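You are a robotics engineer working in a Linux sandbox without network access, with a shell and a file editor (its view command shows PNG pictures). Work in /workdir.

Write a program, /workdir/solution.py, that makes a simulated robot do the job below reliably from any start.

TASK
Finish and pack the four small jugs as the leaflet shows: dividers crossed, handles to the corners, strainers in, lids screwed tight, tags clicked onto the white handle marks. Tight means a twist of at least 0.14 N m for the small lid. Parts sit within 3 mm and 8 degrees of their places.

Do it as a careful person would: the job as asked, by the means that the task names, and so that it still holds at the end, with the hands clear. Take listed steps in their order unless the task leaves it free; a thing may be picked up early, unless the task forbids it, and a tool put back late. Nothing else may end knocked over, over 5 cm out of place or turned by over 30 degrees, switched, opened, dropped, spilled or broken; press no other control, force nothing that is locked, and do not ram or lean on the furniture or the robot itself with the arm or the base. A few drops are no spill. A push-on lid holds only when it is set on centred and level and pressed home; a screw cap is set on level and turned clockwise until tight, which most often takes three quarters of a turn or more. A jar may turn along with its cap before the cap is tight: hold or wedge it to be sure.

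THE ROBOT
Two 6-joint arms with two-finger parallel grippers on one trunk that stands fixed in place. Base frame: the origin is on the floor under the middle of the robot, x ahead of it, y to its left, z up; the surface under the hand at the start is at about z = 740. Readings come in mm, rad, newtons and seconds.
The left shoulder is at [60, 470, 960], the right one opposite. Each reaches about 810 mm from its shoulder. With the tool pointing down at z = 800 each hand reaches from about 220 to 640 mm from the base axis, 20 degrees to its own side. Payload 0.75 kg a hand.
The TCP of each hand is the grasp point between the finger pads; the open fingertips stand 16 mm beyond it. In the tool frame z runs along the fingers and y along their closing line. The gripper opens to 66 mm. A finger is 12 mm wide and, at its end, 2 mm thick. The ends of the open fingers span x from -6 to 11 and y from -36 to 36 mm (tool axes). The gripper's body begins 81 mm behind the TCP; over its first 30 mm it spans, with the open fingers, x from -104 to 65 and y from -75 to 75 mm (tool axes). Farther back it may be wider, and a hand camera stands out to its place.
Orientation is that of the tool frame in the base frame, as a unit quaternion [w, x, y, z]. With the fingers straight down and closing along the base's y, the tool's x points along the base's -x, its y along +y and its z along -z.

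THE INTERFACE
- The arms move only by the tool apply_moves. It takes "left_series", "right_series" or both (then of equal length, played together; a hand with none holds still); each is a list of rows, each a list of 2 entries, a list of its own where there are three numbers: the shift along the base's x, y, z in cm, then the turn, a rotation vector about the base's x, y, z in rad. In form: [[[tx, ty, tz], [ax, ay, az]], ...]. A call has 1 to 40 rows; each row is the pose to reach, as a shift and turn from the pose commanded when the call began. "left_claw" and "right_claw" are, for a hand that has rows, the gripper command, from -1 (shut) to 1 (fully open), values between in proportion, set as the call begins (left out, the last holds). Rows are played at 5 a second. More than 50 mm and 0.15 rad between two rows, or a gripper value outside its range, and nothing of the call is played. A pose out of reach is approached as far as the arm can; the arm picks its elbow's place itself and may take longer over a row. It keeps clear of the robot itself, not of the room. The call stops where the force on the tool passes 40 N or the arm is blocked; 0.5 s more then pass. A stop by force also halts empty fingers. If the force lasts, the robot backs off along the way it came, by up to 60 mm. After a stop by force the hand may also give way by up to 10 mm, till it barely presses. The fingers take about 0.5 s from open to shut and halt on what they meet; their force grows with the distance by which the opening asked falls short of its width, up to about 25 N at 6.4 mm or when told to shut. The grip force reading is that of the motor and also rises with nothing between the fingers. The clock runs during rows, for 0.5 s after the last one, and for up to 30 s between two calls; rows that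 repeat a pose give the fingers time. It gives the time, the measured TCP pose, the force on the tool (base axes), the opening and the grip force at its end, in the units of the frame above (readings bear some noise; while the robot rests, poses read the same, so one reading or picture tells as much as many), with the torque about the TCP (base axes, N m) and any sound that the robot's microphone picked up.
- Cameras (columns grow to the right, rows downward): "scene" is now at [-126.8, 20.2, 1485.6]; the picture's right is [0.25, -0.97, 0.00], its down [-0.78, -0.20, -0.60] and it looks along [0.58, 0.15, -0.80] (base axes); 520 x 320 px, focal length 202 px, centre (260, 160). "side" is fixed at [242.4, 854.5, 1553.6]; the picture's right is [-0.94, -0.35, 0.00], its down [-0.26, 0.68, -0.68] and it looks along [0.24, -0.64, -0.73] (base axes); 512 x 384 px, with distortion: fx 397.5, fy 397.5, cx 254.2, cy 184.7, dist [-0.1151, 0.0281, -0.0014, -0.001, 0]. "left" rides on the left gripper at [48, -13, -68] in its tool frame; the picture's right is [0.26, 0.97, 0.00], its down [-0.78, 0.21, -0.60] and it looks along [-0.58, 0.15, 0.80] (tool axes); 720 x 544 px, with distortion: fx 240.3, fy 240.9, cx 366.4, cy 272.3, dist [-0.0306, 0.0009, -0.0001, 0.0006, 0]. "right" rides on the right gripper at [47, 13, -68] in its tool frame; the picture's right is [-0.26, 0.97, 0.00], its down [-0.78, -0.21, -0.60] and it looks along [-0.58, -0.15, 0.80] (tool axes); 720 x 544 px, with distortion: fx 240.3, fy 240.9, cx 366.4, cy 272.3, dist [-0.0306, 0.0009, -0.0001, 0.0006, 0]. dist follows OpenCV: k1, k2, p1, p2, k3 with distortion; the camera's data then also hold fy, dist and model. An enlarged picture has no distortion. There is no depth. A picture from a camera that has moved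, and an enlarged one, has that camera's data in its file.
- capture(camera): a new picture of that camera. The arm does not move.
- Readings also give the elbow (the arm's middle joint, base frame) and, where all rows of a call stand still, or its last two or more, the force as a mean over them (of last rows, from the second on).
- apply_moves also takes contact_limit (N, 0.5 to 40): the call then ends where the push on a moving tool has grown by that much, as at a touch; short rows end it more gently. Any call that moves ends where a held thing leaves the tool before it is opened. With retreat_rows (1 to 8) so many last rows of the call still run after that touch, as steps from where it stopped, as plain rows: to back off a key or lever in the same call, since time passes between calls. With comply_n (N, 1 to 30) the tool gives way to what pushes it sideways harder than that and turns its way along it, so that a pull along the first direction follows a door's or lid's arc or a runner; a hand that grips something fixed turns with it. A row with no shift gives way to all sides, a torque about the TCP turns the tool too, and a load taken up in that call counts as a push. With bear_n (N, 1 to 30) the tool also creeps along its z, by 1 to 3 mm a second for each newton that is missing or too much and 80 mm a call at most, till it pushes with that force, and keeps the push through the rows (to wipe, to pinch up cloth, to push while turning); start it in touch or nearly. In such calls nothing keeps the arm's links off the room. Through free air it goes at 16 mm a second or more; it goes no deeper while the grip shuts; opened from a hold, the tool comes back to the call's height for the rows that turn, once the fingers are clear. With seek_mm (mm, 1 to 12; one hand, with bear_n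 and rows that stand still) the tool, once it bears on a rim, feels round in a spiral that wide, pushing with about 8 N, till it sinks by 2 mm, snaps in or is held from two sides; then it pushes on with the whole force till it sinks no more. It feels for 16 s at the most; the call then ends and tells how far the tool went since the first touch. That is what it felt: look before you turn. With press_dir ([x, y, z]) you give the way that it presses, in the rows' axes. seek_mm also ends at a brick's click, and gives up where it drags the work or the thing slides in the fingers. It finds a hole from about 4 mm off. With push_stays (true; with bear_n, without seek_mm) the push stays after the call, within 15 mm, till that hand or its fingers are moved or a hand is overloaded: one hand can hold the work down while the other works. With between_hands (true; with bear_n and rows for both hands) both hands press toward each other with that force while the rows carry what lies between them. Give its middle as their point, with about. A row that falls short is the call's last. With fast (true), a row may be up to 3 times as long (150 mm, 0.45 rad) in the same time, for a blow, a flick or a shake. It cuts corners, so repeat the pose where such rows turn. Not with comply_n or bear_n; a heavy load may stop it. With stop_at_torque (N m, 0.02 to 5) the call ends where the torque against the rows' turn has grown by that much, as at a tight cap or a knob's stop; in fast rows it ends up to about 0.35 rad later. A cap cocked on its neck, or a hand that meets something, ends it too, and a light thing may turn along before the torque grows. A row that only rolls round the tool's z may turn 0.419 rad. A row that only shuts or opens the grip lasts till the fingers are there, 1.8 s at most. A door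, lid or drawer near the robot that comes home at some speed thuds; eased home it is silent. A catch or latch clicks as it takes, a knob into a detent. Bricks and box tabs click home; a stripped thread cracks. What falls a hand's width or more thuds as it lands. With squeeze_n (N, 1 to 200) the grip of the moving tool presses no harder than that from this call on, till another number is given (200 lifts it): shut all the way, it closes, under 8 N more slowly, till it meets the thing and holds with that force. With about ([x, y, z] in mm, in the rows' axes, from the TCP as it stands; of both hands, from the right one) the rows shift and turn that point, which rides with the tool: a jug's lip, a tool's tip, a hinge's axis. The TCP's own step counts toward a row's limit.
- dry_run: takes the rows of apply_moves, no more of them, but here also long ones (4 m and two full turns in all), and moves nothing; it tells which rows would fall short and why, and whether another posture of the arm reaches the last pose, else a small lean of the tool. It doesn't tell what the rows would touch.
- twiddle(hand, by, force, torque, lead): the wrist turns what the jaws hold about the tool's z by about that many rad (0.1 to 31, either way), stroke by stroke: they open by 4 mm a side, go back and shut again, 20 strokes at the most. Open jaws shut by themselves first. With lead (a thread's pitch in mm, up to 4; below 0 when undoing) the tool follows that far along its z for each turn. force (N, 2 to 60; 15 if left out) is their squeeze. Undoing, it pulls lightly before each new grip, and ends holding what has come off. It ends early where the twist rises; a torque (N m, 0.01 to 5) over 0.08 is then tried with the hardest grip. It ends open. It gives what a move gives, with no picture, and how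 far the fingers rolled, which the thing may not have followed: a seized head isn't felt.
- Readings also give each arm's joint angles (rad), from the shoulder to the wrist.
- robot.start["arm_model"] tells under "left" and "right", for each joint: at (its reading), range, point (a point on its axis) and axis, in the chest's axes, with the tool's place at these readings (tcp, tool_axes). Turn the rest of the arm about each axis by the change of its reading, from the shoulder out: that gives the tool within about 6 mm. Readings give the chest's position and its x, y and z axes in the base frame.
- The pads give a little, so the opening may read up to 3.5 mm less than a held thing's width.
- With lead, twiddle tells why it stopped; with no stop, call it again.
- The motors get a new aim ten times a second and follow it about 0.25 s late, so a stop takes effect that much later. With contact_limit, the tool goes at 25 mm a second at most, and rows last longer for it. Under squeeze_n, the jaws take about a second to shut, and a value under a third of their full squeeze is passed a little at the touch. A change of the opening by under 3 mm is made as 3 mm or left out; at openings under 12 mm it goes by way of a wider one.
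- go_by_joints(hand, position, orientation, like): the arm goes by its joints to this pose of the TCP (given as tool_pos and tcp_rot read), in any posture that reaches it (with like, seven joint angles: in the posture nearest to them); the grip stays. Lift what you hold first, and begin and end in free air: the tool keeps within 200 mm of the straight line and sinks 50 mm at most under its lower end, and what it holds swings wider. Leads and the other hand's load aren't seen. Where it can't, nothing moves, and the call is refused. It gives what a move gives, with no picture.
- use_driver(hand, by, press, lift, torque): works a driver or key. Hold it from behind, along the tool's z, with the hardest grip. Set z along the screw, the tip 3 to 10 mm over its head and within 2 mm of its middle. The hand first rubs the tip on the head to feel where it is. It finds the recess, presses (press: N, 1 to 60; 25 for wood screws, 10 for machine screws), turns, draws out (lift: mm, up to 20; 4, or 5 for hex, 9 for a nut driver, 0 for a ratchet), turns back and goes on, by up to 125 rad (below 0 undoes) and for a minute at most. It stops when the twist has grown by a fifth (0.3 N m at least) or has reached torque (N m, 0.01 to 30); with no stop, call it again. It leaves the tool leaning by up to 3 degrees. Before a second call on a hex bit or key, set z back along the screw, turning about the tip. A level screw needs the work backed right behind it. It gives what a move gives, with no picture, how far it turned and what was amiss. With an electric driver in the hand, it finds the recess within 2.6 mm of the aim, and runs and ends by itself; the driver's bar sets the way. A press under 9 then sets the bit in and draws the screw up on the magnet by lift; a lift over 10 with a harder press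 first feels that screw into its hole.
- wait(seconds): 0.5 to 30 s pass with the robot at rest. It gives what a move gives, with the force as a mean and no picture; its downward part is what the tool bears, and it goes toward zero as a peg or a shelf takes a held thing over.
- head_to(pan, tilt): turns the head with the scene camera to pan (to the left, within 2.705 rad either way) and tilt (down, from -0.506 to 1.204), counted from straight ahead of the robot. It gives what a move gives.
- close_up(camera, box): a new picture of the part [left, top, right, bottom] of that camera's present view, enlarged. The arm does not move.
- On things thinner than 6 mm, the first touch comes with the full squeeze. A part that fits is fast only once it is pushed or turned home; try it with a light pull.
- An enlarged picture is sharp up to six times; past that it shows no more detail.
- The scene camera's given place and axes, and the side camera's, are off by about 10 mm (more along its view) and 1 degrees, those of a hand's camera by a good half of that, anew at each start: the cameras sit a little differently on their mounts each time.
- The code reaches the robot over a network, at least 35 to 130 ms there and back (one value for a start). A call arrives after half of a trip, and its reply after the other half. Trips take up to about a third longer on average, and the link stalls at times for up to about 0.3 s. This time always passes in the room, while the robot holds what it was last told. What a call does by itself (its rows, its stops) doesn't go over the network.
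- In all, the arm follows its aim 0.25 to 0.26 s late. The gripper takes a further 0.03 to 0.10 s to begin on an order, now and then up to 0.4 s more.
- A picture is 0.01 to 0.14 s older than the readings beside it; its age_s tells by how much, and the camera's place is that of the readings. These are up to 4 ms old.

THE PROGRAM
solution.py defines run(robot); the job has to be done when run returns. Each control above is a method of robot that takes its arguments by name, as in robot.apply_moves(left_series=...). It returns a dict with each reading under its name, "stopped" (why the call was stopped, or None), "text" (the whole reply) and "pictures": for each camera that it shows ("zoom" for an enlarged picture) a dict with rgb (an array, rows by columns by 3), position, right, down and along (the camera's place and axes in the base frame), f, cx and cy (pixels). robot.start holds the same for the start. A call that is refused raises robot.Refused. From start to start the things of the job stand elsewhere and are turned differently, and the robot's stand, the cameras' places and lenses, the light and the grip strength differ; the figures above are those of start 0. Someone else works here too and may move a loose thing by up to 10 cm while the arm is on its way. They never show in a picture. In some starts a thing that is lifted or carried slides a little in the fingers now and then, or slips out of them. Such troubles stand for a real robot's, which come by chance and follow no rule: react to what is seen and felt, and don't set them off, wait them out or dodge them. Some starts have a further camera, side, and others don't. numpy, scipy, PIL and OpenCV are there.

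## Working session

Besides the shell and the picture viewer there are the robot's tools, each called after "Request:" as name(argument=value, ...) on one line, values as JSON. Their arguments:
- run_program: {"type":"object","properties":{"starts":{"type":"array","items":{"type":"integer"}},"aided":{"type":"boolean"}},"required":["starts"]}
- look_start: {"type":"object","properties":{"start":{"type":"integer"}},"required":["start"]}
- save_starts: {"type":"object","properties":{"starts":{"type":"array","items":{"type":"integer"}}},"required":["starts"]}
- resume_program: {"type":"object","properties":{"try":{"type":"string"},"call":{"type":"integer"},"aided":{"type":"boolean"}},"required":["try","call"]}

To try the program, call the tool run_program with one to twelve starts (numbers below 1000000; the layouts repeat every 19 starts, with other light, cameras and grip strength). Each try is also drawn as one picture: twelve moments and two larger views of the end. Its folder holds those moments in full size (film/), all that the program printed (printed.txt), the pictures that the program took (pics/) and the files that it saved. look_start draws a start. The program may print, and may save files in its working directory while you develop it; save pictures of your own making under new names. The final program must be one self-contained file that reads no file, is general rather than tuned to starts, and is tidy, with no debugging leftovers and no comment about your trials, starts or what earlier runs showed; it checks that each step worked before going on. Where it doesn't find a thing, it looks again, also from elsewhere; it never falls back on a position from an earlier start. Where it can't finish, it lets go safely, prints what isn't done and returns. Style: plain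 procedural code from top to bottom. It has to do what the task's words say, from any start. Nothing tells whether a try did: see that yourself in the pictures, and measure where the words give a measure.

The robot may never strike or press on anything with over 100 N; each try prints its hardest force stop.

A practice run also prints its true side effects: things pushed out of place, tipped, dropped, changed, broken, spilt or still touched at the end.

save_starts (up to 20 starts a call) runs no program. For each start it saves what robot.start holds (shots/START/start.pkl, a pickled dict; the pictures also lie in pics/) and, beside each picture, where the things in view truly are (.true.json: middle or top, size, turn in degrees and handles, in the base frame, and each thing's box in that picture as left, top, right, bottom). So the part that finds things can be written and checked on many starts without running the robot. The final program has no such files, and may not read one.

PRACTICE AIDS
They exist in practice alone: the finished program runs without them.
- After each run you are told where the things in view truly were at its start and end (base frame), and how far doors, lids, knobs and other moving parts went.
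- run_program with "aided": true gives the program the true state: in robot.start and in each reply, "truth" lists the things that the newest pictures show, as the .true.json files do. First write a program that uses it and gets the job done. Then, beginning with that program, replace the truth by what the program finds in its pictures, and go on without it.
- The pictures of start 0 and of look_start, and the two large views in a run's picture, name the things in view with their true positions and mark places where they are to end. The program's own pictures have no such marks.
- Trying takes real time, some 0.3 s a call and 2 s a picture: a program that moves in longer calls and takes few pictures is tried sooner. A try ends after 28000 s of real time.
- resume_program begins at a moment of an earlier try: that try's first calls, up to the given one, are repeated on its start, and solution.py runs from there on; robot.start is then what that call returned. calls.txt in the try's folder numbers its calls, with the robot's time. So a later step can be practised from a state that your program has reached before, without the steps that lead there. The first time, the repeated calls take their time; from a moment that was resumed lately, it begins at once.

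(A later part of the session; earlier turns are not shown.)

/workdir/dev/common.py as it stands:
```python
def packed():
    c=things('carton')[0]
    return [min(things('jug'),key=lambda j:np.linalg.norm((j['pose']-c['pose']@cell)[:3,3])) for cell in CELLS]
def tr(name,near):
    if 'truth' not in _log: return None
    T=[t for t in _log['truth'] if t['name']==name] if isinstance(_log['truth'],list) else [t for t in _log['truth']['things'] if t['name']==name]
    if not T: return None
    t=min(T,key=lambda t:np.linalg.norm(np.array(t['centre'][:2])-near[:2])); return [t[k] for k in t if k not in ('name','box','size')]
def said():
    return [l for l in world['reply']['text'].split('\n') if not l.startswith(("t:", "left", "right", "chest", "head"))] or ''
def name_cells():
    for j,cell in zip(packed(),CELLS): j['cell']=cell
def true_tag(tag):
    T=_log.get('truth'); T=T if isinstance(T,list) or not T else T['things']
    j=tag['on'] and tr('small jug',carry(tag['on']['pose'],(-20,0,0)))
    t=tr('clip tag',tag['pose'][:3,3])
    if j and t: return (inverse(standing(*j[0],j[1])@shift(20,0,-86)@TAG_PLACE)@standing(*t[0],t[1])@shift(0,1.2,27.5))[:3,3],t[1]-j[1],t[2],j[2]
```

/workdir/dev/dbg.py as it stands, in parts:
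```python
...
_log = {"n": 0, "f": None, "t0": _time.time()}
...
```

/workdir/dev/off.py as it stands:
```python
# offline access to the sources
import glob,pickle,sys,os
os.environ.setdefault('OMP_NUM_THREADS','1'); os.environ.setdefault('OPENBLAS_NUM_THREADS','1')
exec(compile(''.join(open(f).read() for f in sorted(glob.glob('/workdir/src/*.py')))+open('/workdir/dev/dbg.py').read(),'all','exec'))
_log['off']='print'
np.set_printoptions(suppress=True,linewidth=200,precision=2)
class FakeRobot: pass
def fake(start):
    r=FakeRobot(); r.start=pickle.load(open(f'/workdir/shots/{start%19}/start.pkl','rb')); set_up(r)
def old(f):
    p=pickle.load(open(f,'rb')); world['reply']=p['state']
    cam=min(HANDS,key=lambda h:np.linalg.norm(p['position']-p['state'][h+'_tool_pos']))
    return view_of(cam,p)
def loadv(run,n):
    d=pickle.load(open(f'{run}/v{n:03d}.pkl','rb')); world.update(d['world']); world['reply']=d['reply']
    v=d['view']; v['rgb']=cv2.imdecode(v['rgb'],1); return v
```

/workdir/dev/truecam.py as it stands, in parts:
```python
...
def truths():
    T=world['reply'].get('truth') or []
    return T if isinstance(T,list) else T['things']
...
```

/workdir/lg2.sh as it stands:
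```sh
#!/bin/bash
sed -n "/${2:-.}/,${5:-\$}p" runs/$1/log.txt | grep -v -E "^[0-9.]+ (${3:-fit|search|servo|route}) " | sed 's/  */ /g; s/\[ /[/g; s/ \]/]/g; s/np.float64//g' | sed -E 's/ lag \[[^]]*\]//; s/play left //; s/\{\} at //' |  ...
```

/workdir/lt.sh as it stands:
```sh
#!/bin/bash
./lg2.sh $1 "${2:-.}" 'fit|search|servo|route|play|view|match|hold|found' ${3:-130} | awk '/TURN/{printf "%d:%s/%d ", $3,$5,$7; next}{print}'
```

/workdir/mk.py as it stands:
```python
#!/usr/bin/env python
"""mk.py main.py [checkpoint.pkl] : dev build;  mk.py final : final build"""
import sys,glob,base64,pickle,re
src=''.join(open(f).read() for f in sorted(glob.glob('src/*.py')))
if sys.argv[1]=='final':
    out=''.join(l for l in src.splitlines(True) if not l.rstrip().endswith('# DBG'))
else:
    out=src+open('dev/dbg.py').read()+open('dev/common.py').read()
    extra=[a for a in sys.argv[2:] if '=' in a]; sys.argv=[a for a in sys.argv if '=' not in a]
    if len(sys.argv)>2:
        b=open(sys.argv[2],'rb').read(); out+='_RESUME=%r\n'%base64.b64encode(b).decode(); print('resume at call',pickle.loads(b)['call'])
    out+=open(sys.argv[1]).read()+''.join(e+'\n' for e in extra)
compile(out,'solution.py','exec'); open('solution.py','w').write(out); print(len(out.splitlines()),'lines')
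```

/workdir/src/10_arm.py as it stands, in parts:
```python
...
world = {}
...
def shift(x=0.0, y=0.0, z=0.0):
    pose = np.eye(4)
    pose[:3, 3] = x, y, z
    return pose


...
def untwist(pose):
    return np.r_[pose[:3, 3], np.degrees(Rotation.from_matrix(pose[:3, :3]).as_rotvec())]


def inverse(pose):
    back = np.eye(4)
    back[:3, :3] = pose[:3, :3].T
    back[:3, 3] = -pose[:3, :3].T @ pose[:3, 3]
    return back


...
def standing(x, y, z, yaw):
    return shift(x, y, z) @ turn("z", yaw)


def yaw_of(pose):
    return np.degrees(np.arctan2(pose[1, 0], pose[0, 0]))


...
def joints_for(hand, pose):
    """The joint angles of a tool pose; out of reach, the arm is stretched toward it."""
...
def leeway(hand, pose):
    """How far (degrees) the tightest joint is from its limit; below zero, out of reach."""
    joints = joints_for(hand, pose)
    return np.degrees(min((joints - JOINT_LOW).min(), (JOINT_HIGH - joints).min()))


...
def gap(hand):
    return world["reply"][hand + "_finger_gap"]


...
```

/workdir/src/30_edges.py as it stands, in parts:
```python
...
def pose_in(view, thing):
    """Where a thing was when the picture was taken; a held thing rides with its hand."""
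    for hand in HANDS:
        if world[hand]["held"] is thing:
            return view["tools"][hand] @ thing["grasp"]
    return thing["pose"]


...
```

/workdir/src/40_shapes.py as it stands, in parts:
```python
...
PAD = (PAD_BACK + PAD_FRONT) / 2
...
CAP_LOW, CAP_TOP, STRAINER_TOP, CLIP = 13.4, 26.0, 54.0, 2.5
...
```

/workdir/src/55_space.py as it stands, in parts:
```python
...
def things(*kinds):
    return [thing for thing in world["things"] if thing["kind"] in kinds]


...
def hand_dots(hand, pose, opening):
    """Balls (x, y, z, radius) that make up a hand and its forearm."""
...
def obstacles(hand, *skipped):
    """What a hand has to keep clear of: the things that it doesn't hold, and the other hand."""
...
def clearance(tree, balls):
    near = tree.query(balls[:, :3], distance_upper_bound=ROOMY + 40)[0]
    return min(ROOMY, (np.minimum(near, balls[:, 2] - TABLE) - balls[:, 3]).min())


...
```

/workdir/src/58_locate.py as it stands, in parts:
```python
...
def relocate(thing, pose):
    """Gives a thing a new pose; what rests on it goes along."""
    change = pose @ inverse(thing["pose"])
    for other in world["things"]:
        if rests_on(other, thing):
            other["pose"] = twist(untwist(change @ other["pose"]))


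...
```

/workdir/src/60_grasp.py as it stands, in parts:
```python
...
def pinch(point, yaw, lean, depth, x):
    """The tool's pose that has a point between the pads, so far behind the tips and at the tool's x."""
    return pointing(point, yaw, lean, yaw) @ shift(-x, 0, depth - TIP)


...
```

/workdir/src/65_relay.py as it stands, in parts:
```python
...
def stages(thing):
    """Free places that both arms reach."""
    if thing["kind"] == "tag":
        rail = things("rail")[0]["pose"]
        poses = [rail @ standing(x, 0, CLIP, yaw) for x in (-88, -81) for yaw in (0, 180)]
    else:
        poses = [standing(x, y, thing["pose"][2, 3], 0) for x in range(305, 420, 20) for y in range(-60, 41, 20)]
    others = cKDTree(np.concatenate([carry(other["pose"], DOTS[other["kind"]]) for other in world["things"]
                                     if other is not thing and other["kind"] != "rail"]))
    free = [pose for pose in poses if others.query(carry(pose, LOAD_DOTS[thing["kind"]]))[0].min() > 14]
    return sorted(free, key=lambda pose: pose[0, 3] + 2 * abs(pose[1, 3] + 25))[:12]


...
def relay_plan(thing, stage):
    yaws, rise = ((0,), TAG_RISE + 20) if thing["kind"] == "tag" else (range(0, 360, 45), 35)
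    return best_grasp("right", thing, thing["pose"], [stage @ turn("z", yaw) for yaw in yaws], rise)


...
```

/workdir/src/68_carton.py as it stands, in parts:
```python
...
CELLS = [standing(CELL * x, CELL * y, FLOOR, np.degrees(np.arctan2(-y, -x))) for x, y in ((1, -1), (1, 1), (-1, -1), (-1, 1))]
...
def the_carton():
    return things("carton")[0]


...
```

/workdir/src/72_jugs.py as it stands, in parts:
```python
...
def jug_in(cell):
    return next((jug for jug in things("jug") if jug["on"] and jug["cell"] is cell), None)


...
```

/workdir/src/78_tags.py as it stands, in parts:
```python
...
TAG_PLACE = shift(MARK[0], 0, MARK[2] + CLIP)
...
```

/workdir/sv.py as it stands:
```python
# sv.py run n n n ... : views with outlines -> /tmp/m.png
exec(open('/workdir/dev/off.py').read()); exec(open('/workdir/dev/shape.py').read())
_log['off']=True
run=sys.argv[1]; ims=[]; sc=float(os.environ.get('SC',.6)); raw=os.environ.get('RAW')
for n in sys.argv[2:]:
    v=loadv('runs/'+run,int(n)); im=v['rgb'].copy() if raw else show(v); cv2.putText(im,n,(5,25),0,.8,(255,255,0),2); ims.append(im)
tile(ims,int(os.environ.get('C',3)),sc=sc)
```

```bash
cd /workdir && cat > dev/t2.py <<'EOF'
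exec(open('dev/off.py').read()); _log['off']=True
d=pickle.load(open('runs/040_start0/cp_s19.pkl','rb')); world.update(d['world']); world['reply']=d['reply']
for j in things('jug'): j['cell']=min(CELLS,key=lambda c:np.abs(c-j['cell']).sum())
loose=[t for t in things('tag') if t['on'] is None]; t=loose[0]; j=jug_in(CELLS[0]); c=the_carton(); rail=things('rail')[0]['pose']
l=[x for x in things('lid') if x['on'] is None][0]; l['on']=j; l['pose']=j['pose']@shift(z=160)
relocate(c,shift(-20,0)@c['pose']); print(round(np.linalg.norm(j['pose'][:2,3]-(60,470))),c['pose'][:2,3])
goal=j['pose']@TAG_PLACE@shift(z=12); tree=obstacles('left',t)
for x in (-88,-74,-60,-45,-30,-15):
    st=rail@standing(x,0,CLIP,180); print(x,st[:2,3],'R %.1f'%relay_plan(t,st)[0])
    for lean in (16,24,32,40):
      for flip,sg in ((0,1),(180,-1),(0,-1),(180,1)):
        g=pinch((0,0,-5),flip,lean*sg,4,PAD)
        if leeway('left',st@g)>0 and leeway('left',goal@g)>-10:
            print('   lean %d flip %d'%(lean*sg,flip),'lee st %.0f %.0f goal %.0f %.0f'%(leeway('left',st@g),leeway('left',shift(z=35)@st@g),leeway('left',goal@g),leeway('left',shift(z=56)@goal@g)),'room',np.round([clearance(tree,hand_dots('left',shift(z=z)@st@g,34)) for z in (0,25)]),np.round([clearance(tree,hand_dots('left',shift(z=z)@goal@g,28)) for z in (-12,0)]),np.degrees(joints_for('left',st@g)).round(),np.degrees(joints_for('left',goal@g)).round())
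EOF
python dev/t2.py
```

```text
566 [463.76 191.4 ]
-88 [457.54  -8.01] R 7.0
   lean -16 flip 0 lee st 10 12 goal -2 -2 room [-2. -2.] [6. 9.] [ -46.   57.   46.  -12.   66. -131.] [ -36.   46.   44.   -2.   74. -172.]
   lean 16 flip 180 lee st 9 11 goal 12 -16 room [ 6. 21.] [7. 9.] [-47.  58.  43. -12.  68.  48.] [-37.  48.  39.  -2.  77.   8.]
   lean -24 flip 0 lee st 14 17 goal -0 -1 room [-2. -2.] [2. 8.] [ -44.   53.   57.  -21.   55. -123.] [ -36.   38.   60.   -4.   58. -170.]
   lean 24 flip 180 lee st 14 16 goal 27 20 room [-0. 16.] [6. 8.] [-45.  53.  55. -21.  57.  55.] [-36.  40.  57.  -4.  60.   9.]
   lean -32 flip 0 lee st 17 20 goal 2 1 room [-2. -2.] [1. 6.] [ -42.   50.   65.  -33.   48. -113.] [ -36.   33.   72.   -7.   44. -168.]
   lean 32 flip 180 lee st 17 20 goal 33 35 room [-2.  1.] [2. 8.] [-43.  50.  63. -32.  48.  66.] [-36.  34.  69.  -6.  45.  12.]
   lean -40 flip 0 lee st 18 22 goal 7 4 room [-3. -2.] [0. 3.] [-40.  49.  71. -47.  43. -98.] [ -35.   29.   81.  -12.   30. -163.]
   lean 40 flip 180 lee st 18 22 goal 19 28 room [-2. -2.] [0. 6.] [-41.  49.  70. -46.  43.  80.] [-35.  30.  79. -11.  31.  17.]
-74 [457.29 -22.01] R 6.3
   lean -16 flip 0 lee st 6 8 goal -2 -2 room [-1.  2.] [6. 9.] [ -47.   61.   39.  -12.   69. -133.] [ -36.   46.   44.   -2.   74. -172.]
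   lean 16 flip 180 lee st 4 4 goal 12 -16 room [10. 21.] [7. 9.] [-48.  63.  35. -12.  71.  46.] [-37.  48.  39.  -2.  77.   8.]
   lean -24 flip 0 lee st 12 15 goal -0 -1 room [-2. -2.] [2. 8.] [ -45.   55.   52.  -20.   57. -126.] [ -36.   38.   60.   -4.   58. -170.]
   lean 24 flip 180 lee st 11 13 goal 27 20 room [-0. 19.] [6. 8.] [-46.  56.  49. -20.  59.  53.] [-36.  40.  57.  -4.  60.   9.]
   lean -32 flip 0 lee st 15 18 goal 2 1 room [-2. -2.] [1. 6.] [ -43.   52.   61.  -31.   49. -115.] [ -36.   33.   72.   -7.   44. -168.]
   lean 32 flip 180 lee st 14 17 goal 33 35 room [-2.  6.] [2. 8.] [-44.  53.  59. -31.  50.  64.] [-36.  34.  69.  -6.  45.  12.]
   lean -40 flip 0 lee st 17 20 goal 7 4 room [-3. -2.] [0. 3.] [ -41.   50.   68.  -46.   43. -101.] [ -35.   29.   81.  -12.   30. -163.]
   lean 40 flip 180 lee st 16 20 goal 19 28 room [-2. -2.] [0. 6.] [-42.  51.  66. -45.  44.  77.] [-35.  30.  79. -11.  31.  17.]
-60 [457.05 -36.01] R 5.5
   lean -16 flip 0 lee st 2 -3 goal -2 -2 room [7. 9.] [6. 9.] [ -48.   65.   29.  -11.   74. -135.] [ -36.   46.   44.   -2.   74. -172.]
   lean -24 flip 0 lee st 9 11 goal -0 -1 room [-0. -1.] [2. 8.] [ -46.   58.   46.  -19.   60. -128.] [ -36.   38.   60.   -4.   58. -170.]
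   lean 24 flip 180 lee st 8 10 goal 27 20 room [10. 20.] [6. 8.] [-47.  59.  43. -19.  61.  51.] [-36.  40.  57.  -4.  60.   9.]
   lean -32 flip 0 lee st 13 16 goal 2 1 room [-2. -2.] [1. 6.] [ -44.   54.   57.  -30.   50. -118.] [ -36.   33.   72.   -7.   44. -168.]
   lean 32 flip 180 lee st 12 15 goal 33 35 room [ 2. 14.] [2. 8.] [-45.  55.  55. -29.  51.  61.] [-36.  34.  69.  -6.  45.  12.]
   lean -40 flip 0 lee st 15 18 goal 7 4 room [-2. -2.] [0. 3.] [ -43.   52.   64.  -44.   44. -104.] [ -35.   29.   81.  -12.   30. -163.]
   lean 40 flip 180 lee st 14 18 goal 19 28 room [-2.  1.] [0. 6.] [-43.  53.  63. -43.  44.  74.] [-35.  30.  79. -11.  31.  17.]
-45 [456.79 -51.01] R 5.2
   lean -24 flip 0 lee st 5 7 goal -0 -1 room [7. 8.] [2. 8.] [ -47.   62.   39.  -18.   63. -130.] [ -36.   38.   60.   -4.   58. -170.]
   lean 24 flip 180 lee st 4 4 goal 27 20 room [10. 20.] [6. 8.] [-48.  63.  35. -18.  65.  48.] [-36.  40.  57.  -4.  60.   9.]
   lean -32 flip 0 lee st 10 13 goal 2 1 room [-2.  2.] [1. 6.] [ -46.   57.   51.  -29.   52. -121.] [ -36.   33.   72.   -7.   44. -168.]
   lean 32 flip 180 lee st 9 12 goal 33 35 room [10. 19.] [2. 8.] [-46.  58.  49. -28.  53.  58.] [-36.  34.  69.  -6.  45.  12.]
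   lean -40 flip 0 lee st 12 16 goal 7 4 room [-3. -2.] [0. 3.] [ -44.   55.   60.  -42.   45. -108.] [ -35.   29.   81.  -12.   30. -163.]
   lean 40 flip 180 lee st 12 15 goal 19 28 room [-2.  8.] [0. 6.] [-44.  55.  58. -41.  45.  71.] [-35.  30.  79. -11.  31.  17.]
-30 [456.52 -66.  ] R 4.7
   lean -32 flip 0 lee st 7 10 goal 2 1 room [-3. 10.] [1. 6.] [ -47.   60.   45.  -27.   54. -124.] [ -36.   33.   72.   -7.   44. -168.]
   lean 32 flip 180 lee st 6 8 goal 33 35 room [10. 19.] [2. 8.] [-47.  61.  42. -26.  56.  55.] [-36.  34.  69.  -6.  45.  12.]
   lean -40 flip 0 lee st 10 13 goal 7 4 room [-2. -2.] [0. 3.] [ -45.   57.   55.  -40.   46. -111.] [ -35.   29.   81.  -12.   30. -163.]
   lean 40 flip 180 lee st 9 13 goal 19 28 room [ 4. 19.] [0. 6.] [-45.  58.  53. -39.  47.  67.] [-35.  30.  79. -11.  31.  17.]
-15 [456.26 -81.  ] R 4.4
   lean -32 flip 0 lee st 3 5 goal 2 1 room [-2. 10.] [1. 6.] [ -48.   64.   37.  -26.   57. -127.] [ -36.   33.   72.   -7.   44. -168.]
   lean 32 flip 180 lee st 1 3 goal 33 35 room [10. 19.] [2. 8.] [-48.  66.  33. -25.  59.  52.] [-36.  34.  69.  -6.  45.  12.]
   lean -40 flip 0 lee st 7 10 goal 7 4 room [-2. -1.] [0. 3.] [ -46.   60.   49.  -38.   47. -115.] [ -35.   29.   81.  -12.   30. -163.]
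   lean 40 flip 180 lee st 6 9 goal 19 28 room [ 5. 19.] [0. 6.] [-46.  61.  47. -37.  49.  64.] [-35.  30.  79. -11.  31.  17.]
```

```bash
cd /workdir && sed -i 's/for x in (-88, -81) for yaw in (0, 180)/for x in range(-88, -31, 14) for yaw in (0, 180)/' src/65_relay.py && sed -i "s/    for j in things('jug'):/    for t in world['things']: t.setdefault('from',t['pose'])\n    for j in things('jug'):/" dev/full.py && python mk.py dev/full.py runs/040_start0/cp_s18.pkl '_SKIP=(20,)' '_LAST=21'
```

```text
resume at call 781
2248 lines
```

Request:
resume_program(try="040_start0", call=781, aided=true)

```text
start 0: the program ran to its end; ended at 1368 s after 260 calls; force stops 0; side effects: fin tag is still touched; picture: runs/041_start0/film.png
truly, at the start (base frame, mm): display carton middle [489.0, 194.0, 790.0], turned -90.0 degrees; card divider middle [535.0, -90.0, 785.0], turned -90.0 degrees; card divider middle [618.0, -72.0, 785.0], turned -99.0 degrees; small jug middle [383.0, 412.0, 826.0], turned -2.0 degrees; tea strainer middle [404.0, 26.0, 767.0], turned -86.0 degrees; small jug middle [353.0, 533.0, 826.0], turned -5.0 degrees; tea strainer middle [407.0, -57.0, 767.0], turned -103.0 degrees; small jug middle [566.0, 418.0, 826.0], turned 19.0 degrees; tea strainer middle [412.0, -131.0, 767.0], turned -92.0 degrees; small jug middle [632.0, 583.0, 826.0], turned -9.0 degrees; tea strainer middle [515.0, -258.0, 767.0], turned -88.0 degrees; small lid middle [311.0, 36.0, 756.0], turned 38.0 degrees; clip tag middle [460.0, -14.0, 780.0], turned -90.0 degrees; small lid middle [311.0, -52.0, 756.0], turned 32.0 degrees; clip tag middle [460.0, -68.0, 780.0], turned -90.0 degrees; small lid middle [312.0, -141.0, 756.0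], turned 43.0 degrees
truly, at the end (base frame, mm): display carton middle [486.0, 194.0, 790.0], turned -91.0 degrees; card divider middle [489.0, 195.0, 789.0], turned -89.0 degrees; card divider middle [489.0, 195.0, 789.0], turned -12.0 degrees; small jug middle [551.0, 121.0, 830.0], turned 135.0 degrees; tea strainer middle [538.0, 136.0, 876.0], turned -158.0 degrees; small jug middle [424.0, 142.0, 830.0], turned 42.0 degrees; small jug middle [556.0, 263.0, 830.0], turned -137.0 degrees; small jug middle [420.0, 267.0, 830.0], turned -43.0 degrees; small lid middle [434.0, 150.0, 920.0], turned 42.0 degrees; small lid middle [547.0, 254.0, 920.0], turned -137.0 degrees; clip tag middle [580.0, 284.0, 889.0], turned -139.0 degrees; small lid middle [429.0, 258.0, 920.0], turned -42.0 degrees; clip tag middle [460.0, -26.0, 805.0], turned 90.0 degrees; small lid middle [311.0, -277.0, 756.0], turned 32.0 degrees; clip tag middle [460.0, -176.0, 780.0], turned -90.0 degrees; polish bottle middle [320.0, -720.0, 786.0], turned -90.0 degrees
Trouble: a jug is not where it was put
Trouble: the tag or the jug is not to be seen
Trouble: a tag does not go on the jug
STOPPED at 18 tag 2 three tries have failed
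Trouble: a tag does not go on the rail
```

```bash
cd /workdir && cat > lp.sh <<'EOF'
#!/bin/bash
./lt.sh $1 "${2:-.}" ${3:-150} | sed 's/^[0-9]*\.[0-9] //' | awk '/^PUSH/{gsub(/[\[\]]/,""); printf "%d@(%.1f %.1f %.1f)%s ", $4,$5,$6,$7,($8=="True"?"SNAP":""); next}{print}' | grep -v "^checkpoint" | cut -c1-600
EOF
chmod +x lp.sh; ./lp.sh 041_start0
```

```text
STEP 18 tag 2 real 33 cpu 0
PLAN tag [458. -70. 808.] 8.82
PICK right tag 7.68 [-5.06 0. 6.41] lean 8.00 yaw -0.00
AT tag [0.13 -0.16 -0.17 0.18 -0.03 0.05]
1@(1.1 -0.3 19.5) 3@(2.0 -0.4 18.5) 1@(0.0 -0.4 13.5) 4@(-0.1 -0.5 12.9) 6@(0.1 -0.4 12.1) 6@(1.0 -0.2 8.6) 4@(0.1 -0.2 3.4) 4@(0.2 -0.3 3.2) 14@(0.1 -0.8 2.9) PICK left tag 7.01 [0.02 -0. 7.48] lean 16.00 yaw -0.00
AT tag [-1.63 0.23 -2.54 0.27 0.21 -0.01]
2@(0.7 1.0 15.1) 1@(0.8 0.4 11.6) 3@(1.0 0.3 8.4) 3@(0.7 -0.7 3.2) 11@(-2.0 1.7 2.1) 11@(-1.5 0.4 2.1) 15@(-1.1 0.3 1.0)SNAP MARK [-1.64 0.88 0.15] 1.50 [0. 0. 0. 0. 0. 0.]
TROUBLE a jug is not where it was put
PLAN tag [458. -124. 808.] inf
PICK right tag 6.07 [-5.06 0. 6.41] lean 8.00 yaw -0.00
AT tag [-0.54 -0.23 0.5 0.14 -0.05 -0.24]
0@(1.1 -0.1 18.0) 0@(0.8 -0.3 14.2) -2@(-0.9 0.4 9.7) 0@(-0.0 -0.7 8.7) 3@(-0.0 -1.1 8.5) 11@(0.6 -1.4 8.1) 0@(-0.1 -0.2 13.4) 2@(0.4 -0.6 10.7) 0@(0.5 -0.4 7.5) 3@(0.4 -0.2 7.3) 8@(1.0 0.0 6.2) 8@(1.1 -0.1 6.1) 13@(1.2 -0.3 5.7) PICK left tag 7.38 [0.02 -0. 7.48] lean 16.00 yaw -0.00
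AT tag [-1.13 1.23 -3.68 0.07 0.07 0.03]
AT tag [-1.22 1.33 -1.87 0.27 0.13 -0.1]
7@(-0.1 0.2 16.1) 13@(-0.5 -0.7 16.2) 16@(-0.6 -0.6 15.9) 20@(-0.4 -1.0 15.2) 21@(-0.6 -0.6 14.8) TROUBLE the tag or the jug is not to be seen
19@(-4.6 -2.2 23.4) 20@(-4.1 -2.0 23.4) 19@(-2.4 -1.3 22.4) 22@(-2.5 -1.1 22.2) 21@(-3.2 -0.6 21.7) 21@(-3.7 -1.0 21.7) TROUBLE a tag does not go on the jug
STOPPED Traceback (most recent call last):
 File "solution.py", line 2238, in run
 attempt(*step); world['step']=k+1; checkpoint('s%02d'%(k+1))
 ~~~~~~~^^^^^^^
 File "solution.py", line 2106, in attempt
 raise Trouble("three tries have failed")
<run_path>.Trouble: three tries have failed

16@(-1.4 -2.5 26.9) 21@(-1.0 -2.8 26.3) 15@(-0.8 -1.7 26.0) 15@(1.1 -1.8 25.6) END real 295 cpu 23
```

```bash
cd /workdir && ./lg2.sh 041_start0 'STEP 18' 'search|fit|play|servo|route|[0-9]' 150 | grep -v PUSH | sed -n '14,70p' | sed 's/^[0-9]*\.[0-9] //' | awk '/^view/{printf "v%s ", $2; next}{print}'
```

```text
hold tag pose [462.68 -24.08 827.47] 85.73 tilt 1.97 found 0.70
v176 match rail [456.41 -96.14 806.29] -90.52 0.01 by [0.14 0.01 0.39 0.01 0.01 0.02] found 0.88 0.88
v177 v178 match tag [457.65 -23.35 808.14] 90.12 0.00 by [0.49 -1.61 0.14 0. -0. 0.51] found 0.71 0.71
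PICK left tag 7.01 [0.02 -0. 7.48] lean 16.00 yaw -0.00
v179 match tag [456.18 -22.16 810.29] 90.65 0.00 by [-1.48 1.2 0.02 -0. -0. 0.53] found 0.73 0.73
v180 match tag [455.61 -22.55 810.28] 90.84 0.00 by [-0.57 -0.4 -0.01 0. -0. 0.19] found 0.65 0.63
AT tag [-1.63 0.23 -2.54 0.27 0.21 -0.01]
v181 hold tag pose [570.89 288.2 994.36] -135.80 tilt 1.53 found 0.97
v182 match jug [537.91 244.31 746.86] -134.64 0.00 by [0.35 0.07 0.05 0. 0. 0.73] found 0.68 0.65
v183 hold tag pose [573.75 291.19 944.78] -134.16 tilt 0.85 found 0.89
v184 match jug [537.71 244.52 746.86] -135.38 0.00 by [-0.2 0.2 0. -0. -0. -0.74] found 0.72 0.72
v185 v186 MARK [-1.64 0.88 0.15] 1.50 [0. 0. 0. 0. 0. 0.]
v187 match jug [537.71 244.52 746.86] -135.38 0.00 by [0. 0. 0. 0. 0. 0.] found 0.00 0.35
v188 match carton [483.87 191.35 742.52] -1.06 0.00 by [0.11 -0.05 -0.05 -0. 0. 0.03] found 0.95 0.95
v189 match jug [537.8 244.49 746.81] -135.35 0.00 by [0. 0. 0. 0. 0. 0.] found 0.00 0.40
TROUBLE a jug is not where it was put
PLAN tag [458. -124. 808.] inf
PICK right tag 6.07 [-5.06 0. 6.41] lean 8.00 yaw -0.00
v190 match tag [454.63 -124.79 807.99] -90.31 0.00 by [-3.37 -0.79 -0.01 -0. 0. -0.31] found 0.72 0.72
v191 match tag [454.63 -124.56 807.99] -90.29 0.01 by [0. 0.22 -0. -0. -0.01 0.02] found 0.71 0.71
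AT tag [-0.54 -0.23 0.5 0.14 -0.05 -0.24]
v192 hold tag pose [467.33 -21.14 875.93] 87.73 tilt 3.92 found 0.71
v193 match rail [456.44 -96.01 806.73] -90.54 0.01 by [0.03 0.14 0.44 0.01 0.01 -0.03] found 0.93 0.93
v194 hold tag pose [463.96 -23.18 835.15] 90.35 tilt 0.39 found 0.66
v195 match rail [457.01 -95.21 806.83] -90.58 0.00 by [0.58 0.8 0.1 -0. 0. -0.03] found 0.92 0.92
v196 v197 v198 hold tag pose [460.57 -21.94 834.99] 89.13 tilt 0.79 found 0.74
v199 match rail [456.9 -95.55 807.18] -90.58 0.02 by [-0.12 -0.35 0.34 -0.02 -0. -0.01] found 0.89 0.89
v200 v201 match tag [454.73 -20.87 808.96] 89.12 0.00 by [-1.44 -0.6 0.17 0. -0. -0.43] found 0.77 0.77
PICK left tag 7.38 [0.02 -0. 7.48] lean 16.00 yaw -0.00
v202 match tag [456.94 -23.02 810.45] 88.93 0.00 by [2.21 -2.15 0.17 -0. -0. -0.19] found 0.68 0.69
```

```bash
cd /workdir && ./lg2.sh 041_start0 'STEP 18' 'search|fit|play|servo|route|[0-9]' 150 | grep -v PUSH | sed -n '71,100p' | sed 's/^[0-9]*\.[0-9] //' | awk '/^view/{printf "v%s ", $2; next}{print}'; SC=0.62 python sv.py 041_start0 184 186 187 200 209 210
```

```text
v203 match tag [456.43 -26.36 810.53] 88.61 0.00 by [-0.5 -3.34 0.08 0. -0. -0.32] found 0.74 0.74
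AT tag [-1.13 1.23 -3.68 0.07 0.07 0.03]
AT tag [-1.22 1.33 -1.87 0.27 0.13 -0.1]
v204 hold tag pose [387.93 92.08 986.88] 41.59 tilt 3.11 found 0.74
v205 match jug [429.49 139.95 746.57] 40.16 0.00 by [-0.91 1.28 0.08 -0. 0. -0.15] found 0.86 0.86
v206 hold tag pose [388.16 97.93 947.71] 42.42 tilt 2.12 found 0.67
v207 match jug [429.72 140.04 746.56] 39.68 0.00 by [0.23 0.1 -0.01 0. 0. -0.47] found 0.94 0.94
v208 v209 v210 hold tag pose [394.74 101.95 950.25] 42.61 tilt 2.67 found 0.61
v211 match jug [429.72 140.04 746.56] 39.68 0.00 by [0. 0. 0. 0. 0. 0.] found 0.00 0.20
TROUBLE the tag or the jug is not to be seen
v212 hold tag pose [391.04 99.64 988.47] 34.50 tilt 2.18 found 0.93
v213 match jug [430.66 142.72 746.56] 39.47 0.00 by [0.93 2.67 0. -0. 0. -0.21] found 0.50 0.50
v214 hold tag pose [390.26 100.41 945.75] 39.39 tilt 1.17 found 0.90
v215 match jug [429.66 143.89 746.56] 40.16 0.01 by [-0.99 1.17 -0. -0.01 -0.01 0.68] found 0.85 0.81
v216 v217 v218 
```

View /tmp/m.png

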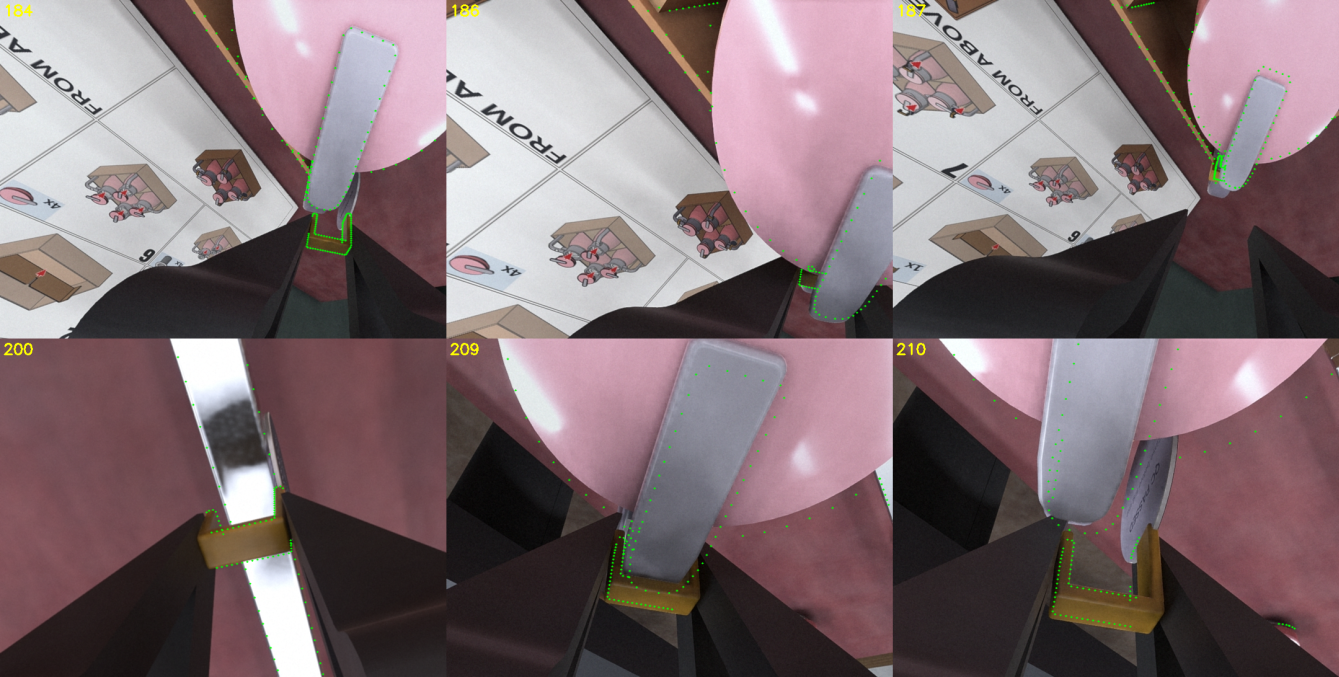

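```bash
cd /workdir && cat > dev/tagrel.py <<'EOF'
exec(open('dev/truecam.py').read())
run=sys.argv[1]
for n in map(int,sys.argv[2:]):
    v=loadv('runs/%s'%run,n); T=truths(); h=v['camera']; tag=world[h]['held']; P=pose_in(v,tag)
    t=min([x for x in T if x['name']=='clip tag'] or [None],key=lambda x:x and np.linalg.norm(np.array(x['centre'])-P[:3,3]))
    jug=min(things('jug'),key=lambda j:np.linalg.norm((j['pose']@TAG_PLACE-P)[:3,3]))
    j=min([x for x in T if x['name']=='small jug'] or [None],key=lambda x:x and np.linalg.norm(np.array(x['centre'][:2])-jug['pose'][:2,3]))
    l=min([x for x in T if x['name']=='small lid'] or [None],key=lambda x:x and np.linalg.norm(np.array(x['centre'][:2])-jug['pose'][:2,3]))
    mine=untwist(inverse(jug['pose']@TAG_PLACE)@P)
    print(n,'mine',mine.round(1),'grasp',tag['grasp'][:3,3].round(1),'gap',gap(h),'jug',jug['pose'][:2,3],round(yaw_of(jug['pose'])))
    if t and j:
        J=standing(*j['centre'],j['yaw'])@shift(20,0,-86)
        print('    true',(inverse(J@TAG_PLACE)@standing(*t['centre'],t['yaw'])@shift(0,1.2,27.5))[:3,3].round(1),'yaw',t['yaw']-j['yaw'],'tilt',t['tilt'],'jug',J[:2,3],j['yaw'],j['tilt'],j['foot_top_z'],'lid',l and l['yaw'])
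EOF
python dev/tagrel.py 041_start0 183 185 186 204 206 208 209 210 212 214 216;  python dev/tagrel.py 040_start0 167 169 170; ./lg2.sh 041_start0 'view 207' 'search|fit|route' 150 | head -24
```

```text
183 mine [-7.  -7.6 25.5 -0.3 -0.   0.2] grasp [ 3.4 -0.4  0.4] gap 19.3 jug [537.91 244.31] -135
    true [-9.9 -7.3 24.4] yaw -1.0 tilt 2 jug [539.11 246.61] -134.0 0 [744.0, 916.0] lid -134.0
185 mine [-0.6  0.7 17.3  0.1  0.3  0. ] grasp [ 3.7 -0.5 -0.1] gap 19.3 jug [537.71 244.52] -135
    true [-4.7  1.2 15.4] yaw -1.0 tilt 3 jug [538.86 246.86] -135.0 0 [744.0, 916.0] lid -135.0
186 mine [-0.1  1.3  1.5  0.2  0.2  0. ] grasp [ 3.7 -0.5 -0.1] gap 19.3 jug [537.71 244.52] -135
    true [-1.2  1.9  0.4] yaw -2.0 tilt 2 jug [540.86 248.86] -135.0 0 [744.0, 917.0] lid -135.0
204 mine [-8.6 -6.5 64.9  1.3 -0.3  0.7] grasp [-1.   0.   3.2] gap 16.6 jug [430.41 138.67] 40
    true [-1.5 -6.  75.4] yaw 3.0 tilt 6 jug [432.32 139.86] 40.0 0 [744.0, 916.0] lid 40.0
206 mine [-6.7 -5.7 28.8 -0.6 -0.1  0.2] grasp [-3.8  1.5  0.5] gap 17.0 jug [429.49 139.95] 40
    true [ 2.5 -2.8 35.4] yaw 1.0 tilt 5 jug [432.32 139.86] 40.0 0 [744.0, 916.0] lid 40.0
208 mine [-0.   1.4 16.3  0.2  0.2 -0.2] grasp [-3.8  1.2  0.3] gap 17.0 jug [429.72 140.04] 40
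    true [ 6.4  1.4 22.4] yaw -1.0 tilt 6 jug [432.54 143.59] 39.0 0 [744.0, 916.0] lid 39.0
209 mine [ 0.   0.8 15.5 -0.1  0.1 -0.2] grasp [-3.8  1.2  0.3] gap 17.0 jug [429.72 140.04] 40
    true [ 7.2  0.7 22.4] yaw -1.0 tilt 3 jug [432.54 143.59] 39.0 0 [744.0, 916.0] lid 39.0
210 mine [-5.3 -6.8 27.3  0.2 -0.   0.1] grasp [-3.8  1.2  0.3] gap 17.0 jug [429.72 140.04] 40
    true [ 2.8 -6.5 34.4] yaw -3.0 tilt 3 jug [431.09 144.12] 41.0 0 [744.0, 916.0] lid 41.0
212 mine [-9.2 -7.  66.3  0.7 -0.1  0. ] grasp [ 0.8  1.1 -5.6] gap 17.0 jug [429.72 140.04] 40
    true [-7.  -7.2 69.4] yaw -6.0 tilt 2 jug [431.09 144.12] 41.0 0 [744.0, 916.0] lid 41.0
214 mine [-6.6 -7.1 26.7 -0.  -0.1 -0.1] grasp [  5.1   0.2 -10.5] gap 16.8 jug [430.66 142.72] 39
    true [-6.4 -6.5 26.4] yaw -1.0 tilt 1 jug [431.09 144.12] 41.0 0 [744.0, 916.0] lid 41.0
216 mine [-5.3  1.  24.  -1.5  0.2  0. ] grasp [  5.5   0.  -11. ] gap 16.8 jug [429.66 143.89] 40
    true [-8.2 -1.6 22.4] yaw -1.0 tilt 2 jug [429.86 148.38] 42.0 1 [743.0, 918.0] lid 42.0
167 mine [ 0.4  0.1 15.  -0.1 -0.2 -0.3] grasp [ 3.7 -0.2  4.2] gap 18.4 jug [429.49 246.65] -49
    true [ 1.5  1.2 14.4] yaw 0.0 tilt 1 jug [430.12 247.91] -49.0 0 [744.0, 916.0] lid -48.0
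1288.4 view 207 left
1288.4 match jug [429.72 140.04 746.56] 39.68 0.00 by [0.23 0.1 -0.01 0. 0. -0.47] found 0.94 0.94
1289.9 3 [391.25 107.14 940.39] F [-6.8, 4.5, -0.2] M [-0.07, -0.28, 0.06] gap 17.00 25.00 
1289.9 servo miss [0.58 1.57 -0.56 0.06 -0.03 -0.14] asked [0.83 1.55 -1.12 0.04 2.68 2.92] got [0.68 1.61 -1.32 -0.04 2.72 2.62] way [1. 1. -1. 1. 1.
1291.1 3 [391.15 108.44 937.44] F [2.8, -4.6, 4.5] M [-0.03, -0.14, 0.03] gap 17.00 25.00 
1291.1 servo miss [0.2 2.06 -2.05 0.11 0. 0.54] asked [0.28 0. 1. 0.04 -0.61 0.64] got [0.1 0.02 0.55 0. -0.39 0.91] way [1. 0.98 1. 1. -1. 1.]
1292.0 2 [391.23 110.81 933.97] F [6.8, -6.0, 8.3] M [0.13, -0.08, -0.11] gap 17.00 24.60 
1292.0 servo miss [0.11 -0.69 1.64 -0.04 -0.24 0.08] asked [0.14 0. 0.38 0.03 -0.18 -0.13] got [0.24 -0.03 0.74 -0.09 -0.44 0.1] way [1. 1. 1. 1. -1. 
1292.0 view 208 left
1293.1 2 [391.4 110.54 933.89] F [-0.9, 0.4, 7.1] M [0.02, 0.05, -0.05] gap 17.00 25.10 
1293.1 servo miss [0.25 -0.07 -2.72 0.04 -0.21 0.09] asked [-0.05 0.05 0.42 0.11 -0.73 -0.12] got [-0. -0. 0.02 -0.03 -0.11 -0.12] way [-0.97 1. 1. 1.
1293.1 PUSH [-0.9 0.4 7.1] [-0.15 0.21 16.06] False
1294.0 2 [391.75 109.64 934.04] F [3.7, -2.4, 13.9] M [0.26, 0.03, -0.07] gap 17.00 25.20 
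1294.0 servo miss [-0.11 0.83 -4.15 0.28 0.14 -0.12] asked [-0.05 0.11 0.55 0.13 -0.82 0.06] got [-0.07 -0.17 0.24 0.01 -0.54 -0.14] way [-0.79 -1. 1.
1294.0 PUSH [3.7 -2.4 13.9] [-0.45 -0.71 16.21] False
1295.0 2 [391.54 109.69 933.74] F [3.5, -1.8, 16.0] M [0.24, 0.14, -0.04] gap 17.00 24.60 
1295.0 servo miss [0.08 0.8 -2.5 0.45 0.43 -0.39] asked [0. 0. 0.48 0.12 -0.43 0.15] got [-0.03 -0.32 0.57 0.02 -0.65 -0.13] way [-0.45 -1. 1. 1. -1. 
1295.0 PUSH [3.5 -1.8 16.] [-0.58 -0.56 15.91] False
1296.1 3 [391.97 109.49 933.] F [-5.3, 3.3, 20.0] M [0.21, -0.16, 0.04] gap 17.00 25.80 
1296.1 servo miss [-0.32 0.98 -2.06 0.55 0.58 -0.03] asked [0.05 0.55 -0.37 0.11 0.54 0.28] got [0. 0.07 0.02 0.03 -0.17 0.42] way [0.92 0.96 -1. 1. -
1296.1 PUSH [-5.3 3.3 20.] [-0.38 -0.96 15.17] False
1297.1 2 [391.58 109.7 932.68] F [-6.9, 4.4, 21.6] M [-0.01, -0.42, 0.08] gap 17.00 24.70 
1297.1 servo miss [0.08 0.77 -2.49 0.28 0.17 0.18] asked [0.05 0.51 -0.31 0.07 0.59 -0.11] got [0.01 0.32 -0.45 -0.02 0.66 0.04] way [1. 1. -1. 1. 1. 
1297.1 PUSH [-6.9 4.4 21.6] [-0.55 -0.55 14.85] FalseTraceback (most recent call last):
  File "/workdir/dev/tagrel.py", line 4, in <module>
    v=loadv('runs/%s'%run,n); T=truths(); h=v['camera']; tag=world[h]['held']; P=pose_in(v,tag)
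                                                                                 ~~~~~~~^^^^^^^
  File "all", line 630, in pose_in
TypeError: 'NoneType' object is not subscriptable
```

```bash
cd /workdir && cat > dev/t3.py <<'EOF'
exec(open('dev/truecam.py').read())
run=sys.argv[1]
for n in map(int,sys.argv[2:]):
    v=loadv('runs/%s'%run,n); T=truths(); h=v['camera']
    print(n,h,'tool',v['tools'][h][:3,3].round(1),'gap',gap(h),[(x['centre'],x['yaw'],x['tilt'],x['foot_top_z']) for x in T if x['name']=='clip tag' and x['centre'][1]>-100 and x['centre'][1]<20], world[h]['held'] and (pose_in(v,world[h]['held'])[:3,3].round(1),world[h]['held']['grasp'][:3,3].round(1)))
EOF
python dev/t3.py 041_start0 173 175 177 178 179 180 181 194 196 197 198 200 201 202 203 204; ./lg2.sh 041_start0 'view 203' 'search|fit|route' 140 | head -30 | grep -v servo
```

```text
173 right tool [467.8 -25.3 882.1] gap 19.6 [([473.0, -18.0, 849.0], 88.0, 2, [821.0, 877.0])] (array([468. , -20.9, 876.5]), array([ 3.6, -0.1,  6.1]))
175 right tool [462.7 -30.3 828.7] gap 19.6 [([465.0, -22.0, 796.0], 91.0, 2, [768.0, 824.0])] (array([462.7, -23.7, 827.2]), array([6.3, 0.2, 2.3]))
177 right tool [457.1 -29.7 830.1] gap 19.6 [([460.0, -21.0, 797.0], 94.0, 1, [769.0, 825.0])] (array([456.8, -23.5, 829. ]), array([6. , 0.1, 2. ]))
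178 right tool [452.1 -22.9 857.8] gap 33.6 [([460.0, -20.0, 780.0], 91.0, 0, [753.0, 808.0])] None
179 left tool [455.6 -19.1 885.9] gap 33.8 [([460.0, -20.0, 780.0], 91.0, 0, [753.0, 808.0])] None
180 left tool [455.3 -17.8 843.1] gap 33.8 [([460.0, -20.0, 780.0], 91.0, 0, [753.0, 808.0])] None
181 left tool [572.9 290.6 995.7] gap 19.3 [] (array([574.3, 291.9, 991.3]), array([-0.5, -0. ,  4.8]))
194 right tool [464.9 -26.2 843.2] gap 17.9 [([467.0, -21.0, 810.0], 91.0, 4, [781.0, 838.0])] (array([464. , -22.7, 835.9]), array([ 2.9, -0.7,  7.5]))
196 right tool [457.7 -24.7 837.6] gap 17.9 [([460.0, -19.0, 804.0], 90.0, 4, [775.0, 833.0])] (array([456.8, -21.7, 829.6]), array([ 2.4, -0.7,  8.2]))
197 right tool [459.4 -23.7 825.8] gap 17.9 [([462.0, -17.0, 792.0], 90.0, 3, [764.0, 821.0])] (array([458.6, -20.6, 817.8]), array([ 2.4, -0.7,  8.2]))
198 right tool [461.5 -24.8 843.2] gap 17.9 [([463.0, -19.0, 810.0], 90.0, 4, [781.0, 838.0])] (array([460.6, -21.8, 835.2]), array([ 2.4, -0.7,  8.2]))
200 right tool [457.5 -24.6 836.7] gap 17.9 [([460.0, -19.0, 803.0], 91.0, 4, [775.0, 832.0])] (array([456.7, -21.8, 828.4]), array([ 2.3, -0.7,  8.4]))
201 right tool [455.9 -22.9 873.7] gap 34.5 [([460.0, -17.0, 790.0], 90.0, 4, [761.0, 819.0])] None
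202 left tool [448.4 -23.7 883.5] gap 34.3 [([460.0, -17.0, 790.0], 90.0, 4, [761.0, 819.0])] None
203 left tool [458.1 -22.6 845.4] gap 34.3 [([460.0, -17.0, 790.0], 90.0, 4, [761.0, 819.0])] None
204 left tool [389.8  95.7 986.3] gap 16.6 [] (array([388.4,  94.5, 983.5]), array([-1. ,  0. ,  3.2]))
1267.0 view 203 left
1267.0 match tag [456.43 -26.36 810.53] 88.61 0.00 by [-0.5 -3.34 0.08 0. -0. -0.32] found 0.74 0.74
1268.4 3 [456.78 -25.99 836.88] F [2.5, -2.6, 2.8] M [0.15, 0.1, -0.03] gap 34.30 0.10 
1269.5 3 [456.19 -26.71 827.02] F [-1.6, 3.7, 1.8] M [0.18, 0.06, -0.03] gap 34.30 0.10 
1270.7 3 [455.31 -25.11 814.33] F [4.7, -4.9, 1.0] M [0.16, 0.07, -0.04] gap 34.30 0.10 
1270.7 AT tag [-1.13 1.23 -3.68 0.07 0.07 0.03]
1272.4 6 [459.33 -28.76 863.73] F [-3.4, 3.9, -3.6] M [-0.16, -0.04, 0.05] gap 34.30 0.00 
1274.2 6 [456.68 -26.53 840.55] F [-2.2, 2.1, 1.3] M [0.06, 0.02, -0.02] gap 34.30 0.10 
1275.1 2 [456.52 -25.94 834.66] F [3.9, -4.5, 1.1] M [0.17, 0.08, -0.05] gap 34.30 0.00 
1276.3 3 [456.48 -26.19 824.58] F [4.2, -4.7, 1.5] M [0.22, 0.06, -0.05] gap 34.30 0.10 
1277.2 2 [455.22 -25.01 816.14] F [6.4, -7.0, -0.7] M [0.2, 0.05, -0.07] gap 34.30 0.10 
1277.2 AT tag [-1.22 1.33 -1.87 0.27 0.13 -0.1]
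1278.8 4 {'left_claw': (-1.0)} at [456.94 -24.51 813.34] F [12.8, -13.1, 1.0] M [0.16, -0.01, -0.09] gap 17.20 25.30 
1280.3 5 [459.07 -27.4 859.08] F [1.4, -1.7, -3.2] M [-0.14, -0.17, 0.02] gap 16.80 25.20 
1283.6 13 [389.88 95.34 986.32] F [8.7, -8.4, -0.9] M [-0.17, -0.08, 0.04] gap 16.60 25.50 
1283.6 view 204 left
1283.6 hold tag pose [387.93 92.08 986.88] 41.59 tilt 3.11 found 0.74
1283.6 view 205 left
1283.6 match jug [429.49 139.95 746.57] 40.16 0.00 by [-0.91 1.28 0.08 -0. 0. -0.15] found 0.86 0.86
1285.7 4 [389.65 101.53 967.27] F [9.5, -7.9, 1.0] M [0.09, 0.11, -0.05] gap 16.60 24.60 
1287.1 4 [391.26 100.78 952.23] F [7.8, -6.6, 0.6] M [0.17, 0.11, -0.07] gap 16.80 25.10 
```

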